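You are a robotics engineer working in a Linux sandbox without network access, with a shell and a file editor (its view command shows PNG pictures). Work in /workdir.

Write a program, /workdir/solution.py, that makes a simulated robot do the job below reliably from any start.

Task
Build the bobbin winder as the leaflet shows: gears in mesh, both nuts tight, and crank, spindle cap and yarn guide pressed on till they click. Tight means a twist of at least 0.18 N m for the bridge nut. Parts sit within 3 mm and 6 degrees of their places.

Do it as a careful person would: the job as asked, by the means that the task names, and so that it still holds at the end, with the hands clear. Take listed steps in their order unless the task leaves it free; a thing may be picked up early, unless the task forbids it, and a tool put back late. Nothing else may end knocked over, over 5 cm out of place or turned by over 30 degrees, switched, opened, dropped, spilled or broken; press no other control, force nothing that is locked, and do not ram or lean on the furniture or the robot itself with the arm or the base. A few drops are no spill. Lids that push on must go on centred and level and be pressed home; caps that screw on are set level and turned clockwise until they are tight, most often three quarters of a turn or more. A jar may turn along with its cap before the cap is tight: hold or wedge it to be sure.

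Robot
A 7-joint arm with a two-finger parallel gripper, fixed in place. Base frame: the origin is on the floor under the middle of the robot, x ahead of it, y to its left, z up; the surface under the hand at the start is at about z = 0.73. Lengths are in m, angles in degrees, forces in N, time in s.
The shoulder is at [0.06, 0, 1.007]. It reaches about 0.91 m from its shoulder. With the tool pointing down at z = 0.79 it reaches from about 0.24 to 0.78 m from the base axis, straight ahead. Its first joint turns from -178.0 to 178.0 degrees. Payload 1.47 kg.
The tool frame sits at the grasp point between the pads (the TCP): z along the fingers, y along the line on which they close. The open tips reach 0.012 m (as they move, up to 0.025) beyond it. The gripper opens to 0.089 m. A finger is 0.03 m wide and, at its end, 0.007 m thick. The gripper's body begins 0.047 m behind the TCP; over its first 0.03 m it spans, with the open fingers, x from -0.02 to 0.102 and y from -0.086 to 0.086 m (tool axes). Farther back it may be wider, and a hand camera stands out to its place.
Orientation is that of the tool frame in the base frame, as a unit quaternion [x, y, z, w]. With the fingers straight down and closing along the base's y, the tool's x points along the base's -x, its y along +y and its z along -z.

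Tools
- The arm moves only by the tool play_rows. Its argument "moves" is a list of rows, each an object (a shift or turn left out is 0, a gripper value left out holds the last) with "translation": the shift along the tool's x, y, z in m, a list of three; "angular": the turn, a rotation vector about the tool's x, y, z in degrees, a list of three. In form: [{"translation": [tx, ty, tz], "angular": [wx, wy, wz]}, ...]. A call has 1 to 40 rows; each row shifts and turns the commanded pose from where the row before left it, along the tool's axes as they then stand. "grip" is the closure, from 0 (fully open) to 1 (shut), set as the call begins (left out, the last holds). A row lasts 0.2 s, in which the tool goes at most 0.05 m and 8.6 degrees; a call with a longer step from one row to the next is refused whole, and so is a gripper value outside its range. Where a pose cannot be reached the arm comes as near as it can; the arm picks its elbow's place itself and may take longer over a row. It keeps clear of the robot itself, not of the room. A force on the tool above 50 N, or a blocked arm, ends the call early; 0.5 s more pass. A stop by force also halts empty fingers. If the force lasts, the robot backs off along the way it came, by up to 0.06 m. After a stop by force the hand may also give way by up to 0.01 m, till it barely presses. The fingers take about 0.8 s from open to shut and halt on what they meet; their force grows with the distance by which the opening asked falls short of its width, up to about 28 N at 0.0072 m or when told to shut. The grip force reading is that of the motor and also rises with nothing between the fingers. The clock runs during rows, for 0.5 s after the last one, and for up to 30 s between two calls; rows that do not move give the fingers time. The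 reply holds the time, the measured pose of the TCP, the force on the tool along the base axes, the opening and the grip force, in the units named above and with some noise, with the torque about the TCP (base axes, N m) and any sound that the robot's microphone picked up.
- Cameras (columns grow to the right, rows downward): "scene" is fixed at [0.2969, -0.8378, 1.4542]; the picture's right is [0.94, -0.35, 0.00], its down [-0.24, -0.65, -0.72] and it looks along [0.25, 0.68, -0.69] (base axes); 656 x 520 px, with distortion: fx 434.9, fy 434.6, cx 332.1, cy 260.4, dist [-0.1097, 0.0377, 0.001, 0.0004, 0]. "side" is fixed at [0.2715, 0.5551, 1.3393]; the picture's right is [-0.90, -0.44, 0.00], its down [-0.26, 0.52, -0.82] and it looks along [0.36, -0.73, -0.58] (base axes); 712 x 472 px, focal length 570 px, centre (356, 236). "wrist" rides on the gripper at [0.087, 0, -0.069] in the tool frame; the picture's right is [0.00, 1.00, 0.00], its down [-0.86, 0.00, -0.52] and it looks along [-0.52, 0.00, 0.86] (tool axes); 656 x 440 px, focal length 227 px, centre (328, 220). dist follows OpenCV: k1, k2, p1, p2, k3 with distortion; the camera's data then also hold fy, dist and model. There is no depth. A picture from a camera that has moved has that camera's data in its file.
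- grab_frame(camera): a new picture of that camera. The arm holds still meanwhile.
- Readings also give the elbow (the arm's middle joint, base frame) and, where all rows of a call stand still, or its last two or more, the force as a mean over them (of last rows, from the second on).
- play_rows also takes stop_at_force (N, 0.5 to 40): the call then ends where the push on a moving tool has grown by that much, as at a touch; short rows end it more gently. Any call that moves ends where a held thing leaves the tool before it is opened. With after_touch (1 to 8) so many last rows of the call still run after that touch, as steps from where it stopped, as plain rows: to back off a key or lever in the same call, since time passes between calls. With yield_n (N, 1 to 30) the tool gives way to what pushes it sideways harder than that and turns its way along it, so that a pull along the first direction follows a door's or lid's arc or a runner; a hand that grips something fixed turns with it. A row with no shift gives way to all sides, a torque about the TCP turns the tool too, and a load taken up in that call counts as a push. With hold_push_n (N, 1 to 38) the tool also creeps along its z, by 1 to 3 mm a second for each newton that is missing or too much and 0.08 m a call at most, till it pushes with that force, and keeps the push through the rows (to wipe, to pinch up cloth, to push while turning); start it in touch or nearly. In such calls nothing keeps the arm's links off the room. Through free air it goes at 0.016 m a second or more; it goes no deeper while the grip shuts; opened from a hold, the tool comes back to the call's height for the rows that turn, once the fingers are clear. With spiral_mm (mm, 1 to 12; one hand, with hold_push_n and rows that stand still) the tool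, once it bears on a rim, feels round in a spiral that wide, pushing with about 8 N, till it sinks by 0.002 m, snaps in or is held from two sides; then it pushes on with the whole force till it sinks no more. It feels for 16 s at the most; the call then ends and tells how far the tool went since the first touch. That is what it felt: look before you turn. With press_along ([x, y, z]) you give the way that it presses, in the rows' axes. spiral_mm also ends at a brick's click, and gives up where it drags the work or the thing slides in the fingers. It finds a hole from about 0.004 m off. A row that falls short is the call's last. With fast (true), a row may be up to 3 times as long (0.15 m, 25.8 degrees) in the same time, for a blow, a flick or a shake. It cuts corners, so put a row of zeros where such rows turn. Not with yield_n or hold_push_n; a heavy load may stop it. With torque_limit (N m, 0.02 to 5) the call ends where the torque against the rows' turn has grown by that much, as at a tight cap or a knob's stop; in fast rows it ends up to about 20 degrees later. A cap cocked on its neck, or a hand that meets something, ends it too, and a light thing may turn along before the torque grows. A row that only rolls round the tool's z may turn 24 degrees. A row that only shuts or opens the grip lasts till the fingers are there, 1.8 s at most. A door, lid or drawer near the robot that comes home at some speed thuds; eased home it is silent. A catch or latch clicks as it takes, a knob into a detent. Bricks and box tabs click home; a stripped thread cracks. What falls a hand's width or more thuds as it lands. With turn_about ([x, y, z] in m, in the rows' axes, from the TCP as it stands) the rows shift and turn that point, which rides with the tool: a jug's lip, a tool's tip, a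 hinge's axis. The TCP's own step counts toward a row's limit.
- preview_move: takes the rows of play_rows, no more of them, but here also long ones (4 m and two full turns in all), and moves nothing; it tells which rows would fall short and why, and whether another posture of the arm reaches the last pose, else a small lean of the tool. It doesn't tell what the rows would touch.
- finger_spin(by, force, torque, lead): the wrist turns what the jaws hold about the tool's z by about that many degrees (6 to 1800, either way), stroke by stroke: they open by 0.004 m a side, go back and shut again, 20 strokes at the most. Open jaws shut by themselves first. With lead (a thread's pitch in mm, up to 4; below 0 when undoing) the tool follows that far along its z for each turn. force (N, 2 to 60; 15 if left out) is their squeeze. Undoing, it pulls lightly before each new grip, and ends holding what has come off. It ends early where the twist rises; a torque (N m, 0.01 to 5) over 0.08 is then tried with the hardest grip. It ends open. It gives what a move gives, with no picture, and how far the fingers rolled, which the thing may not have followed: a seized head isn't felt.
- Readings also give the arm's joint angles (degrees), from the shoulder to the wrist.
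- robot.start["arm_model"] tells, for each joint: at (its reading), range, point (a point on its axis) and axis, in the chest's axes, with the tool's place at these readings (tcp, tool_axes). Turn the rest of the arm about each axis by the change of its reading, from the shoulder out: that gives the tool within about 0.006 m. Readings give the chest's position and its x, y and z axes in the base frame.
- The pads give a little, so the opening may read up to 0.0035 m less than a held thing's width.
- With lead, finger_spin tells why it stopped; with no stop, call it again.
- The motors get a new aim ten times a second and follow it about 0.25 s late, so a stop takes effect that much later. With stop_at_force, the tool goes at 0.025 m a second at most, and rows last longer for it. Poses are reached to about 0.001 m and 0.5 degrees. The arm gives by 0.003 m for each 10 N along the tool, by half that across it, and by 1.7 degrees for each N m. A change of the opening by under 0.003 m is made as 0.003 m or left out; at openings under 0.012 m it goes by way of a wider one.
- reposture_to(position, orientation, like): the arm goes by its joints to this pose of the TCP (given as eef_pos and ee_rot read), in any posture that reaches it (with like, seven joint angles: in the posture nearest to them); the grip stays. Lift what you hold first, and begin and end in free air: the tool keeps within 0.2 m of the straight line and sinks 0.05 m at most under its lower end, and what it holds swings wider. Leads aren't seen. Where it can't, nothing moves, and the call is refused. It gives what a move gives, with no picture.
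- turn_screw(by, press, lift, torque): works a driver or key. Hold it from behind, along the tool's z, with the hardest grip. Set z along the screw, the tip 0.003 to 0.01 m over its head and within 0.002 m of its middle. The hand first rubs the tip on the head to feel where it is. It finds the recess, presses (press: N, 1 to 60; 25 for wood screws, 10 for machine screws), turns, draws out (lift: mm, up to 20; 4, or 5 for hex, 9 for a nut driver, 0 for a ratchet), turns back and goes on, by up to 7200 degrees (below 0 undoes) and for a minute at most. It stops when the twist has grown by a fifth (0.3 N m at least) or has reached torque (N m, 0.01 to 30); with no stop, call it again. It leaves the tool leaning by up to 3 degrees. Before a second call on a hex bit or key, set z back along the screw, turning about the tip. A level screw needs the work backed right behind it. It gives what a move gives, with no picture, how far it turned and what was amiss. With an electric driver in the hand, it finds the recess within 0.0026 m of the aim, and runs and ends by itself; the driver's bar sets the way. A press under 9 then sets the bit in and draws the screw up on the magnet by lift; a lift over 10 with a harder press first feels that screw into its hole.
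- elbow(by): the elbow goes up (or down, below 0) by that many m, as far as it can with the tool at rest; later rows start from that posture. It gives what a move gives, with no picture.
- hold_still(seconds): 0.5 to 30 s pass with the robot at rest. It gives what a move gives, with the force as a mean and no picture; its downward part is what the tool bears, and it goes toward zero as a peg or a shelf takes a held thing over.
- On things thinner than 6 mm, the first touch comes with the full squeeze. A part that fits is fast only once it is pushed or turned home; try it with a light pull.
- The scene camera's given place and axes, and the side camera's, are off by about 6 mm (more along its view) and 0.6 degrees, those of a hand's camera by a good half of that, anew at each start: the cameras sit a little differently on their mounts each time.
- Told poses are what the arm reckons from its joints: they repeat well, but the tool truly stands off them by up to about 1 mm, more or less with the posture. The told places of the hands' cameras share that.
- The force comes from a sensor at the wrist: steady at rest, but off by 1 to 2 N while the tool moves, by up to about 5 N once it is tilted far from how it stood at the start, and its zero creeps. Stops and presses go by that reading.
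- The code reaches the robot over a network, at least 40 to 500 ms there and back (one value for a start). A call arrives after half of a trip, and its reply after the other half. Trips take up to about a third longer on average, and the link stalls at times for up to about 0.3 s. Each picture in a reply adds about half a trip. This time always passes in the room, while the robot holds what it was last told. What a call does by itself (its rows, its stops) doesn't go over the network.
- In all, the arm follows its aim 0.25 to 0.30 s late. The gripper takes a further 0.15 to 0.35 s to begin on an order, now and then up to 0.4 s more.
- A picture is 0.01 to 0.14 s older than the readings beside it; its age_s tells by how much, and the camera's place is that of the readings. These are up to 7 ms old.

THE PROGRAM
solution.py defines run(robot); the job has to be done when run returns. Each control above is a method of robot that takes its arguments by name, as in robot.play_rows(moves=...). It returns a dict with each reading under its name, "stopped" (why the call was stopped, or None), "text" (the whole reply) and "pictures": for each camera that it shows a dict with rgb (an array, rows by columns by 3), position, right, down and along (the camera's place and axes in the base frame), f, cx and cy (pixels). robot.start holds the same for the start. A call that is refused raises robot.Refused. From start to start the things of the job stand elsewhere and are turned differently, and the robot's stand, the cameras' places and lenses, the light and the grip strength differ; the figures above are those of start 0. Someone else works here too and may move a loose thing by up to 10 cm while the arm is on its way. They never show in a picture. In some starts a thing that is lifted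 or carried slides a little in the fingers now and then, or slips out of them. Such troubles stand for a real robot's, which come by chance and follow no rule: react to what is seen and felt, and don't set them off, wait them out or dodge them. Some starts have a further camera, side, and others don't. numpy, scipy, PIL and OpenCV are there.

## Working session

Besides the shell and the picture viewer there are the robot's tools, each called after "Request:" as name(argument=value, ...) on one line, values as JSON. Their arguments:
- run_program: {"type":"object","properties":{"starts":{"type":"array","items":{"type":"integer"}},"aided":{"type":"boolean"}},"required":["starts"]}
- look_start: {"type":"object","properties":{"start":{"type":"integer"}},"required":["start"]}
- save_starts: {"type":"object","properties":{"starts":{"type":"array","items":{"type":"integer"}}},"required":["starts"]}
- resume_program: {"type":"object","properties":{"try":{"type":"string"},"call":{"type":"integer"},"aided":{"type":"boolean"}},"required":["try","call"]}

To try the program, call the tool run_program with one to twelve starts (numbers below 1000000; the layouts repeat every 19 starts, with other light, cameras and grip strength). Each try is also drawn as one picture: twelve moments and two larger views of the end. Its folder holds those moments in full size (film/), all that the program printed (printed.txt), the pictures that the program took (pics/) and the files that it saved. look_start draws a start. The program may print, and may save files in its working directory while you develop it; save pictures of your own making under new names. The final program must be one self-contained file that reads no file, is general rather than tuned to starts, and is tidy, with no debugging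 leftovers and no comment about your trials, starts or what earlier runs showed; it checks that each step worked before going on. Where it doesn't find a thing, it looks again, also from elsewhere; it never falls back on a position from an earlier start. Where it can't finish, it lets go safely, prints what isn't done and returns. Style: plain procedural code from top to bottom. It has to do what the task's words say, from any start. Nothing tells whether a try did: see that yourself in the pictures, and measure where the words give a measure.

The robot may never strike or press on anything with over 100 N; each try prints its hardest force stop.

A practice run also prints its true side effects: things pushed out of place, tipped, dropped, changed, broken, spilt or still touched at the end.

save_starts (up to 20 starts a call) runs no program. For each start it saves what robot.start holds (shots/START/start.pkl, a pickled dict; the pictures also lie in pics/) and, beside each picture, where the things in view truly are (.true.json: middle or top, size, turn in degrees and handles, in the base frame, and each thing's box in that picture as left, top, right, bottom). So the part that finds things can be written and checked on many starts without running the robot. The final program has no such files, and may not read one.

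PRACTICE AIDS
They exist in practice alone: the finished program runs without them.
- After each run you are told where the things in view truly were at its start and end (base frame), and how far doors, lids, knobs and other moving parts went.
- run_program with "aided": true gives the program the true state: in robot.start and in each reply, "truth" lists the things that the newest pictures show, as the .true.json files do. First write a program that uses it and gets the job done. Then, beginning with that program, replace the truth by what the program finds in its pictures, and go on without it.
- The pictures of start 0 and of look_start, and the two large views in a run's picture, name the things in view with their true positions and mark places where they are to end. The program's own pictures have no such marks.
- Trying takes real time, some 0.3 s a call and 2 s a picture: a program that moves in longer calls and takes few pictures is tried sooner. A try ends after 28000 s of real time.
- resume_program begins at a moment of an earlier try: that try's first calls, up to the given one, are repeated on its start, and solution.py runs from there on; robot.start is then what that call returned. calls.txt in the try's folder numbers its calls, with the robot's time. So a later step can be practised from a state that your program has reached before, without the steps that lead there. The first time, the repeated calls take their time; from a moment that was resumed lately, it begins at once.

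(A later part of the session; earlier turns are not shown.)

```bash
cd /workdir && ls && wc -l src/*.py
```

```text
__pycache__
build.sh
cal.pkl
dbg.py
dev.py
ed.py
exp.py
exp_crank.py
exp_drop.py
exp_guide.py
exp_survey.py
g_base.pkl
g_base.py
g_parts.py
geo.py
kin.py
lab.py
lib0.py
lib1.py
lint.py
mover.py
pics
prog.py
rs.sh
runs
shots
solution.py
src
src_019
src_024
src_027
src_029
src_031
start0
t.py
t10.py
t11.py
t12.py
t13.py
t14.py
t15.py
t16.py
t17.py
t18.py
t19.py
t2.py
t20.py
t21.py
t22.py
t23.py
t24.py
t25.py
t26.py
t27.py
t28.py
t29.py
t3.py
t30.py
t31.py
t32.py
t4.py
t5.py
t6.py
t7.py
t8.py
t9.py
tv.sh
v
vis.py
  326 src/1_shapes.py
  159 src/2_vision.py
  302 src/3_search.py
  250 src/4_motion.py
  339 src/5_plan.py
  605 src/6_job.py
 1981 total
```

```bash
cd /workdir && cat src/6_job.py
```

```text
# ------------------------------------------------- keeping track of things

WANTED = ["base", "leaflet"] + [step["name"] for step in STEPS]


def loose_parts():
    return [thing for thing in NOW["things"] if not thing["fitted"] and thing is not NOW["held"]]


def views_from(poses):
    views = []
    for pose in poses:
        try:
            travel(pose, WIDEST)
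            views.append(look())
        except Setback as setback:
            print(f"One view is left out: {setback}.")
    return views


def views_of_table(offset):
    """Pictures from two arcs round the shoulder."""
    centre = shift(*NOW["shoulder"][:2], TABLE + 0.25)
    return views_from([centre @ turn("z", bearing + offset) @ hand_pose([radius, 0, 0], 0, 30)
                       for radius, bearings in ((0.38, (48, 16, -16, -48)),
                                                (0.63, (-50, -25, 0, 25, 50)))
                       for bearing in bearings])


def views_of_place(point, height):
    """Pictures of one place from three sides."""
    centre = shift(*point[:2], TABLE + height) @ turn("z", bearing_of(point))
    poses = [centre @ turn("z", azimuth) @ hand_pose([-back, 0, 0], 0, tilt)
             for azimuth, back, tilt in ((-90, 0.02, 0), (0, 0.03, 0), (0, 0.1, 30), (90, 0.02, 0))]
    return views_from([pose for pose in poses if posture_for(pose) is not None])


def move_winder(pose):
    """Give the base plate a new pose, and take along what is fitted to it."""
    change = pose @ inv(NOW["base"]["pose"])
    for thing in NOW["things"]:
        if thing is NOW["base"] or "step" in thing:
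            thing["pose"] = change @ thing["pose"]


def find_base(views):
    """Find the base plate, and learn from its edges how the camera sits on its mount."""
    known, NOW["things"] = NOW["things"], []
    base = search("base", views)
    NOW["things"] = known
    if base is None:
        raise Setback("the base plate isn't in sight")
    if NOW["base"] is None:
        NOW["base"] = dict(base, fitted=True)
        known.append(NOW["base"])
        fit(NOW["base"], views, (5, 5, 0, 0, 0, 3), (9, 7, 5, 4, 3, 2, 1.5, 1.5),
            mount_play=MOUNT_PLAY)
        views += views_of_place(middle_of(base), 0.19)
        fit(NOW["base"], views, (3, 3, 0, 0, 0, 1), (4, 3, 2, 1.5, 1.5, 1.5), mount_play=MOUNT_PLAY)
    else:
        turned = base["pose"][:3, 1] @ NOW["base"]["pose"][:3, 1] < 0
        move_winder(base["pose"] @ turn("z", 180 * turned))
        follow_base()


def base_as_seen(views):
    """The base plate's pose in these pictures, or None if they don't show it there, and how much
    better than the known pose that suits them."""
    base = NOW["base"]
    known, before = base["pose"], rating(base, views)
    settle(base, views, (3, 3, 0, 0, 0, 1))
    seen, after = base["pose"], rating(base, views)
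    base["pose"] = known
    return seen if after > 0.27 else None, after - before


def base_stays(views):
    """Whether pictures that weren't taken for it give no sign that the base plate was pushed."""
    seen, gain = base_as_seen(views)
    return seen is not None and gain < 0.09


def follow_base():
    """Look at the base plate from three sides and mend its pose; tell whether it is in sight."""
    seen, gain = base_as_seen(views_of_place(middle_of(NOW["base"]), 0.24))
    if seen is not None and gain > 0.035:
        move_winder(seen)
    return seen is not None


def is_there(thing, views):
    """Fit a loose thing anew, and tell whether the pictures bear it out."""
    before = thing["pose"]
    settle(thing, views)
    if rating(thing, views) > 0.38:
        return True
    thing["pose"] = before
    return thing["trusted"]


def check_stance(thing, views):
    """A small part looks much alike however it rests, till it is seen from close by."""
    def mark(pose):
        thing["pose"] = pose
        fit(thing, views, (3, 3, 3 * thing["awkward"], 0, 0, 15), (4, 3, 3, 2, 1.5, 1.5))
        alike = angle_between(thing["pose"][:3, 2], seemed[:3, 2]) < 20
        return rating(thing, views) + 0.02 * alike, alike, thing["pose"]

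    seemed, spot = thing["pose"], shift(*middle_of(thing)[:2], bottom_of(thing))
    poses = [seemed] + [spot @ turn("z", yaw) @ rest for rest in thing["rests"]
                        for yaw in range(0, 360, 360 if stands(rest) else 30)]
    _, alike, best = max(map(mark, poses), key=lambda entry: entry[0])
    thing["pose"] = seemed if alike else best
    if not alike:
        raise Setback(f"the {thing['name']} rests otherwise than it seemed")


def check_loose_parts(views, parts):
    """Forget those of the parts that the pictures should show and don't."""
    for thing in parts:
        shown = [view for view in best_views(thing, views) if share_in_sight(thing, view) > 0.7]
        before = thing["pose"]
        if shown and not is_there(thing, shown):
            lose(thing)
        elif norm(thing["pose"][:3, 3] - before[:3, 3]) < 3 * MM:
            thing["pose"] = before


def missing():
    names = [thing["name"] for thing in NOW["things"]]
    return [name for name in KIT for _ in range(WANTED.count(name) - names.count(name))]


def find_part(name, views):
    """Search for a part: round where it was lost, all over the table, and on other things."""
    if name not in NOW["lost"]:
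        usual = KIT[name]["rests"][:2 if name == "crank" else 1]
        return search(name, views, rests=usual) or search(name, views)
    area = NOW["lost"][name][:2] + np.array([[-0.15], [0.15]])
    found = [search(name, views, area)]
    if not found[0] or found[0]["rating"] < 0.6:
        found += [search(name, views), search(name, views, area, askew=True)]
    return max(filter(None, found), key=lambda thing: thing["rating"] - 0.05 * thing["awkward"],
               default=None)


def take_stock():
    """Look the table over, and find whatever isn't known or is no longer where it was."""
    views = views_of_table((0, 9, -9)[NOW["surveys"] % 3])
    NOW["surveys"] += 1
    if not views:
        raise Setback("the table can't be looked over")
    if NOW["base"] is None:
        map_table(views)
    if NOW["base"] is None or not (base_stays(best_views(NOW["base"], views)) or follow_base()):
        find_base(views)
    check_loose_parts(views, loose_parts())
    for place in NOW["lost"].values():
        views += views_of_place(place, 0.21)
    for name in missing():
        thing = find_part(name, views)
        if thing:
            # A part that turns up where it was missed merely looks odd from some sides.
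            thing["trusted"] = norm(middle_of(thing) - NOW["lost"].pop(name, UP)) < 4 * MM
            NOW["things"].append(thing)
        if thing and name == "leaflet":
            thing["fitted"] = True
            close_off(thing)
    map_clutter(views)
    NOW["in doubt"] = False


# ------------------------------------------------------ taking and putting

def gap_between(a, b):
    return cKDTree(placed(a["pose"], a["hull"])).query(placed(b["pose"], b["hull"]))[0].min()


def first_grasp(parts, step):
    for planner, thing in product((grasp_to_fit, grasp_to_move), parts):
        gather_obstacles(thing)
        grasp = planner(thing, step)
        if grasp:
            return thing, grasp
    return None


def push_clear(thing):
    """Push a part out of a place where it can't be gripped."""
    gather_obstacles(thing)
    way = way_to_push(thing)
    if way is None:
        raise Setback(f"the {thing['name']} can't be reached")
    travel(shift(z=HOVER) @ way[0], 0)
    reach(shift(z=0.04) @ way[0])
    if feel_way(way[0], step=4 * MM) < 3 * MM:
        feel_way(way[1])
        reach(shift(*0.005 * unit((way[0] - way[1])[:3, 3])) @ NOW["hand"])
    raise Setback(f"the {thing['name']} had to be pushed clear")


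def choose_part(step):
    """A loose part for a step, or one that is in its way, and the grasp to take it with."""
    if NOW["in doubt"] or not any(thing["name"] == step["name"] for thing in loose_parts()):
        take_stock()
    parts = [thing for thing in loose_parts() if thing["name"] == step["name"]]
    if not parts:
        raise Setback(f"the {step['name']} isn't in sight")
    parts = [thing for thing in parts if thing["awkward"]] or parts
    parts.sort(key=lambda thing: norm(middle_of(thing) - place_of(step)[:3, 3]))
    if choice := first_grasp(parts, step):
        return choice
    # What looks like clutter close by may be a mere shadow, and the fingers go in by feel.
    for thing in parts:
        gaps = cKDTree(placed(thing["pose"], thing["hull"])).query(NOW["clutter"])[0]
        NOW["clutter"], thing["awkward"] = NOW["clutter"][gaps > 0.035], True
    if choice := first_grasp(parts, step):
        return choice
    for thing, other in product(parts, loose_parts()):
        if other["name"] != thing["name"] and gap_between(thing, other) < 0.03:
            gather_obstacles(other)
            for grasp in ways_to_move(other, other["rests"][0]):
                return other, grasp
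    try:
        push_clear(parts[0])
    finally:
        lose(parts[0])


def lift_clear(least, force):
    """Lift the held part straight up, at least so far, and till it is off any pin; tell whether
    it came free with less than this force."""
    thing = NOW["held"]
    gather_obstacles()
    outline = cKDTree(placed(thing["pose"], thing["hull"])[:, :2])
    near = outline.query(NOW["obstacles"][:, :2], distance_upper_bound=0.01)[0] < 0.01
    rise = max(least, np.max(NOW["obstacles"][near, 2], initial=TABLE) + 0.015 - bottom_of(thing))
    return (rise <= 0 or feel_way(shift(z=rise) @ NOW["hand"], force, 5 * MM) < 0.012
            or not NOW["stopped"])


def let_go():
    """Open the fingers a little and draw them back."""
    thing, hand = NOW["held"], NOW["hand"]
    NOW["held"] = None
    set_opening(thing["width"] + RELEASE_ROOM)
    move(hand @ shift(z=-0.06), 0.012)
    return thing


def take(thing, grasp):
    """Close in on a part, looking twice on the way, grip it and lift it."""
    if not stands(thing["pose"]):
        thing["pose"] = grasp["twin"]
    hand = grasp["twin"] @ grasp["tool"]
    travel(hand @ shift(z=-HOVER), grasp["opening"])
    views = []
    for _ in range(2):
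        views.append(look())
        near = [other for other in loose_parts() if other is not thing
                and norm(middle_of(other) - middle_of(thing)) < 0.15 + other["size"]]
        if not is_there(thing, views[-1:]):
            lose(thing)
        check_loose_parts(views[-1:], near)
        if NOW["in doubt"]:
            raise Setback("something is no longer where it was")
        planned, hand = hand, turned_like(thing, grasp["twin"]) @ grasp["tool"]
        if norm((hand - planned)[:3, 3]) > 6 * MM:
            raise Setback(f"the {thing['name']} stands a little elsewhere")
        reach(hand @ shift(z=-0.035))
    if thing["strayed"] and is_small(thing):
        check_stance(thing, views)
    if feel_way(hand, step=4 * MM) > 3 * MM:
        NOW["failed grasps"].append(hand)
        lose(thing)
        raise Setback(f"the fingers met something beside the {thing['name']}")
    set_opening(0)
    if abs(NOW["opening"] - grasp["width"]) > 3.5 * MM:
        NOW["failed grasps"].append(hand)
        NOW["in vain"].append((thing["name"], middle_of(thing)))
        lose(thing)
        raise Setback(f"the fingers didn't get hold of the {thing['name']}")
    centred = shift(y=-(inv(NOW["hand"]) @ hand)[1, 3])
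    thing.update({"in hand": centred @ inv(NOW["hand"]) @ thing["pose"], "width": grasp["width"],
                  "on table": grasp.get("down", grasp["twin"]) @ grasp["tool"]})
    NOW["held"] = thing
    if not lift_clear(0.03, 6):
        NOW["failed grasps"].append(hand)
        move(hand, 2.5 * MM)
        lose(let_go())
        raise Setback(f"the {thing['name']} doesn't come free")


def resting(thing, pose):
    """The pose nearest to this one in which a thing rests on the table."""
    ups = [rest[2, :3] for rest in thing["rests"]]
    if thing["period"] < 360:
        ups = [placed(turn("z", heading(pose[2]) - heading(up)), up) for up in ups]
    up = pose[:3, :3] @ max(ups, key=lambda up: up @ pose[2, :3])
    pose = turned_about(placed(pose, thing["middle"]), spin(np.cross(up, UP))) @ pose
    return shift(z=TABLE - placed(pose, thing["hull"])[:, 2].min()) @ pose


def set_down(hand):
    """Set the part down on the table, with the hand at about this pose."""
    thing = NOW["held"]
    pose = resting(thing, hand @ thing["in hand"])
    hand = pose @ inv(thing["in hand"])
    travel(shift(z=0.025) @ hand)
    if feel_way(shift(z=-7 * MM) @ hand, 3, 2 * MM) > 18 * MM:
        under = placed(thing["pose"], thing["hull"]) - 0.01 * UP
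        NOW["clutter"] = np.vstack([NOW["clutter"], under])
        raise Setback(f"something lies where the {thing['name']} was to be set down")
    let_go()["pose"] = pose
    if thing["awkward"]:
        lose(thing)


def put_aside():
    """Set the held part down on a free spot, or else where it was taken."""
    thing = NOW["held"]
    if not lift_clear(0, 15):
        raise Setback(f"the {thing['name']} doesn't come free")
    stance = resting(thing, thing["on table"] @ thing["in hand"])
    downs = [way_down(shift(*(spot - placed(stance, thing["middle"])) * [1, 1, 0]) @ stance,
                      inv(thing["in hand"]), thing["width"], 0.03, range(0, 360, 15))
             for spot in free_spots(thing)]
    set_down(next((down["hand"] for down in downs if down), thing["on table"]))
    lose(thing)


def get_clear():
    """After a setback: put down what is held, and take the hand away from the work."""
    for tries_left in range(4, 0, -1):
        try:
            play([STILL] * 4)
            if NOW["held"] and tries_left > 1:
                put_aside()
            elif NOW["held"]:
                feel_way(shift(z=TABLE - bottom_of(NOW["held"])) @ NOW["hand"], 3)
                lose(let_go())
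            else:
                if NOW["grip"] == 1:
                    set_opening(NOW["opening"] + RELEASE_ROOM)
                reach(NOW["hand"] @ shift(z=-0.05))
            return
        except Exception as setback:
            print(f"While getting clear: {setback}.")


# ---------------------------------------------------------------- building

ATTEMPTS = 12
TIGHT = 0.21  # N m, with a margin over the 0.18 that the bridge nuts need
DABS = [placed(turn("z", 360 * k / count), np.array([radius * MM, 0, 0]))
        for radius, count in ((0, 1), (1.7, 6), (3.2, 9)) for k in range(count)]


def rolling(angle, rate):
    """Rows that turn the hand about its own axis, clockwise as seen from behind it."""
    count = int(abs(angle) / rate) + 1
    return [dict(STILL, angular=[0, 0, float(angle / count)])] * count


def roll(angle, rate=20, nudge=np.zeros(3)):
    """Shift the hand by a nudge in the base's axes, and then roll it."""
    first = dict(STILL, translation=(nudge @ NOW["hand"][:3, :3]).tolist())
    play([first] + rolling(angle, rate) + [STILL])


def thread_on(step):
    """Bring the held part over its pin and lower it by feel till it rests."""
    thing = NOW["held"]
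    gather_obstacles()
    # The grasp came out a little otherwise than planned, which may use up some of the margin.
    NOW["slack"] += 1.5 * MM
    way = way_in(step, inv(thing["in hand"]), thing["width"])
    if way is None:
        raise Setback(f"there is no room to bring the {thing['name']} in")
    over, hand = step["entry"] - step["rest"], way["hand"]
    travel(shift(z=over + 0.02) @ hand)
    view = look()
    if share_in_sight(NOW["base"], view) > 0.3 and rating(NOW["base"], [view]) < 0.2:
        raise Setback("the base plate is no longer where it was")
    reach(shift(z=over + 5 * MM) @ hand)
    guide, below = thing["name"] == "yarn guide", shift(z=-8 * MM)
    for attempt in range(len(DABS) if guide else 8):
        # A part may have slid in the fingers, so it may touch a little early or late.
        if feel_way(below @ hand) > 11 * MM and guide:
            feel_way(below @ hand, 10)
        height = NOW["hand"][2, 3] - hand[2, 3]
        if height < -7 * MM and not (NOW["stopped"] or step["falls"]):
            break
        if height < min(6.5 * MM, 0.6 * over):
            return
        if guide:
            # Rubbing would tip it in the fingers, so it dabs round the socket's hole instead.
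            move(shift(z=max(over - height, 0) + 4 * MM) @ NOW["hand"], 5 * MM)
            hand = shift(*DABS[attempt]) @ way["hand"]
            reach(shift(z=NOW["hand"][2, 3] - hand[2, 3]) @ hand)
        elif "gear" in thing["name"] and height < over - 8 * MM:
            # Turn till the teeth find their gaps, and ease back so that their flanks come free.
            side, angle = (-1) ** attempt, min(thing["period"], 24)
            rows = rolling(side * angle, 1.5) + rolling(-side * 2.4, 0.5) + [STILL] * 2
            play(rows, hold_push_n=4)
            hand = hand @ turn("z", side * (angle - 2.4))
        else:
            play([STILL] * 5, hold_push_n=8, spiral_mm=5, press_along=(-hand[2, :3]).tolist())
            hand = shift(*(NOW["hand"] - hand)[:2, 3]) @ hand
            reach(shift(z=NOW["hand"][2, 3] - hand[2, 3] + 1.5 * MM) @ hand, 1)
    raise Setback(f"the {thing['name']} doesn't go home")


def is_seated(thing, views):
    seat = thing["pose"]
    settle(thing, views, (1.5, 1.5, 1.5, 0, 0, 2), 2 * MM)
    seen = rating(thing, views) > 0.3 and norm((thing["pose"] - seat)[:3, 3]) < 9 * MM
    thing["pose"] = turned_like(dict(thing, pose=seat), thing["pose"])
    return seen


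def check_seat(thing):
    """Look whether a part that has been let go is at its place; if in doubt, from all sides."""
    if thing["trusted"]:
        thing["trusted"] = False
        return
    view = look()
    seated = is_seated(thing, [view])
    if seated and base_stays([view]):
        return
    NOW["in doubt"] = not follow_base()
    if seated or is_seated(thing, best_views(thing, views_of_place(middle_of(thing), 0.24))):
        thing["trusted"] = True
        raise Setback(f"the {thing['name']} needed a second look")
    lose(thing)
    raise Setback(f"the {thing['name']} isn't at its place")


def hand_over(thing, height, width, yaws):
    """Bring the hand over a fitted part and look at it; tell the pose at which the fingertips,
    this far apart, stand at this height on the part."""
    gather_obstacles(thing)
    way = way_down(thing["pose"] @ shift(z=height + fingertip(width)), POINTING_DOWN, width,
                   0.05, yaws)
    if way is None:
        raise Setback(f"there is no room for the hand at the {thing['name']}")
    before = thing["pose"]
    travel(shift(z=0.05) @ way["hand"], width + RELEASE_ROOM if width else 0)
    check_seat(thing)
    return shift(*(thing["pose"] - before)[:3, 3]) @ way["hand"]


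def free_roll(hand, opening, step):
    """How far the hand can roll one way before it nears something or the end of its wrist."""
    angle = 0
    while (abs(NOW["joints"][6] + angle + step) < 120
           and hand_clearance(hand @ turn("z", angle + step), opening) > 3 * MM):
        angle += step
    return angle


def nut_stroke(hand, angle):
    """Grip the nut, turn it, open and roll back; tell the twist at the end of the turn."""
    width, free = GRIPS["nut"][0]["width"], NOW["hand"][:3, 3]
    set_opening(0)
    if abs(NOW["opening"] - width) > 3.5 * MM:
        raise Setback("the fingers didn't get hold of the nut")
    gripping, sink = NOW["hand"][:3, 3], (0.4 + angle / 360) * MM
    roll(angle, 12, -sink * UP)
    # The nut draws the hand toward its stud: the next stroke begins nearer to there.
    drawn = (gripping + NOW["hand"][:3, 3]) / 2 - free
    twist = NOW["twist"]
    set_opening(width + RELEASE_ROOM)
    twist = NOW["twist"] - twist
    roll(-angle, 20, 0.6 * np.r_[drawn[:2], hand[2, 3] - free[2]] + sink * UP)
    return twist


def tighten(nut):
    """Run a nut down its thread, stroke by stroke, till the wrist feels that it is tight."""
    width = GRIPS["nut"][0]["width"]
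    across = heading((inv(NOW["base"]["pose"]) @ nut["pose"])[:, 0])
    hand = hand_over(nut, 3.5 * MM - nut["step"]["loose"], width, np.arange(0, 360, 30) - across)
    reach(shift(z=0.02) @ hand)
    if feel_way(hand, step=4 * MM) > 3 * MM:
        raise Setback("the fingers met something beside the nut")
    gather_obstacles(nut)
    ahead, back = [free_roll(hand, width + PICK_ROOM, step) for step in (3, -3)]
    stroke, stiff = max(ahead - back, 20), 0
    roll(back)
    for _ in range(int(4000 / stroke)):
        stiff += nut_stroke(hand, min(stroke, 60) if stiff else stroke) > 0.06
        if stiff < 2:
            continue
        start = NOW["hand"]
        note(NOW["robot"].finger_spin(by=min(stroke, 60), force=28, torque=TIGHT, lead=1))
        NOW["grip"], tight = None, "torque asked" in (NOW["stopped"] or "")
        play([STILL] * 2)
        if tight:
            move(shift(z=0.06) @ NOW["hand"], 0.012)
            return
        move(start, 0.004)
        stiff = 1
    raise Setback("the nut isn't tight")


def crank_error(crank):
    """By how much the crank is seen to be turned anticlockwise from its place."""
    seat, views, span = crank["pose"], [look()], np.linspace(-2 * MM, 2 * MM, 5)
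    snap_to_edges(crank, views, [seat @ turn("z", angle) for angle in range(-30, 31, 2)],
                  lattice(span, span, [0]))
    fit(crank, views, (1.5, 1.5, 1.5, 0, 0, 3), (3, 2, 1.5, 1.5))
    seen, crank["pose"] = crank["pose"], seat
    return heading((inv(seat) @ seen)[:, 0])


def point_crank(crank):
    """Turn the crank on its shaft till its knob points as the leaflet shows."""
    width = GRIPS["crank"][0]["width"]
    for allowed in (2.5, 3.5, 5):
        hand = hand_over(crank, 4 * MM, width, (0, 180))
        error = crank_error(crank)
        if abs(error) < allowed:
            return
        reach(shift(z=0.02) @ hand)
        if feel_way(hand, step=4 * MM) > 3 * MM:
            raise Setback("the fingers met something beside the crank")
        set_opening(0)
        roll(error, 2)
        set_opening(width + RELEASE_ROOM)
        move(shift(z=0.05) @ NOW["hand"], 0.012)
    raise Setback("the crank doesn't point the right way")


def press_home(thing):
    """Press on a part with shut fingers, harder and harder, till it clicks."""
    hand = hand_over(thing, thing["step"]["press at"], 0, range(0, 360, 15))
    reach(shift(z=0.015) @ hand)
    feel_way(shift(z=-5 * MM) @ hand, 3)
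    # Under a push the arm gives outward; leaning the push inward makes up for that.
    inward = unit((NOW["shoulder"] - hand[:3, 3]) * [1, 1, 0])
    along = unit((0.2 * inward - UP) @ hand[:3, :3]).tolist()
    for force in (12, 20, 27, 33, 38, 38):
        if not NOW["clicked"]:
            play([STILL] * 6, hold_push_n=force, press_along=along)
    reach(shift(z=0.05) @ hand, 3)
    if not NOW["clicked"]:
        raise Setback(f"the {thing['name']} hasn't clicked")


def put_in_place(step):
    """Fetch the part of a step, by way of the table if need be, and put it on its pin."""
    for _ in range(5):
        thing, grasp = choose_part(step)
        take(thing, grasp)
        if "down" not in grasp:
            break
        set_down(thing["on table"])
    else:
        raise Setback(f"the {thing['name']} can't be taken the right way")
    NOW["clicked"] = False
    thread_on(step)
    let_go()
    seat = turned_like(dict(thing, pose=shift(z=step["loose"]) @ place_of(step)), thing["pose"])
    thing.update(pose=seat, fitted=True, trusted=False, step=step)
    check_seat(thing)
    return thing


def do_step(step):
    for _ in range(ATTEMPTS):
        try:
            if NOW["in doubt"]:
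                take_stock()
            thing = next((thing for thing in NOW["things"] if thing.get("step") is step), None)
            thing = thing or put_in_place(step)
            if step["name"] == "nut":
                tighten(thing)
            if step["name"] == "crank":
                point_crank(thing)
            if step["press at"]:
                press_home(thing)
            thing["pose"] = shift(z=-step["loose"]) @ thing["pose"]
            return True
        except Exception as setback:
            print(f"Beginning again: {setback}.")
            get_clear()
    return False


def run(robot):
    NOW.update({"robot": robot, "things": [], "held": None, "base": None, "lost": {}, "surveys": 0,
                "in vain": [], "failed grasps": [], "in doubt": True, "clicked": False,
                "grip": None, "clutter": np.zeros((0, 3))})
    learn_arm(robot.start)
    note(robot.start)
    learn_mount(robot.start["pictures"]["wrist"])
    left = list(STEPS)
    while left and do_step(left[0]):
        left.pop(0)
    get_clear()
    if left:
        print("Not done: " + ", ".join(step["name"] for step in left) + ".")
    else:
        print("The bobbin winder is built.")
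```

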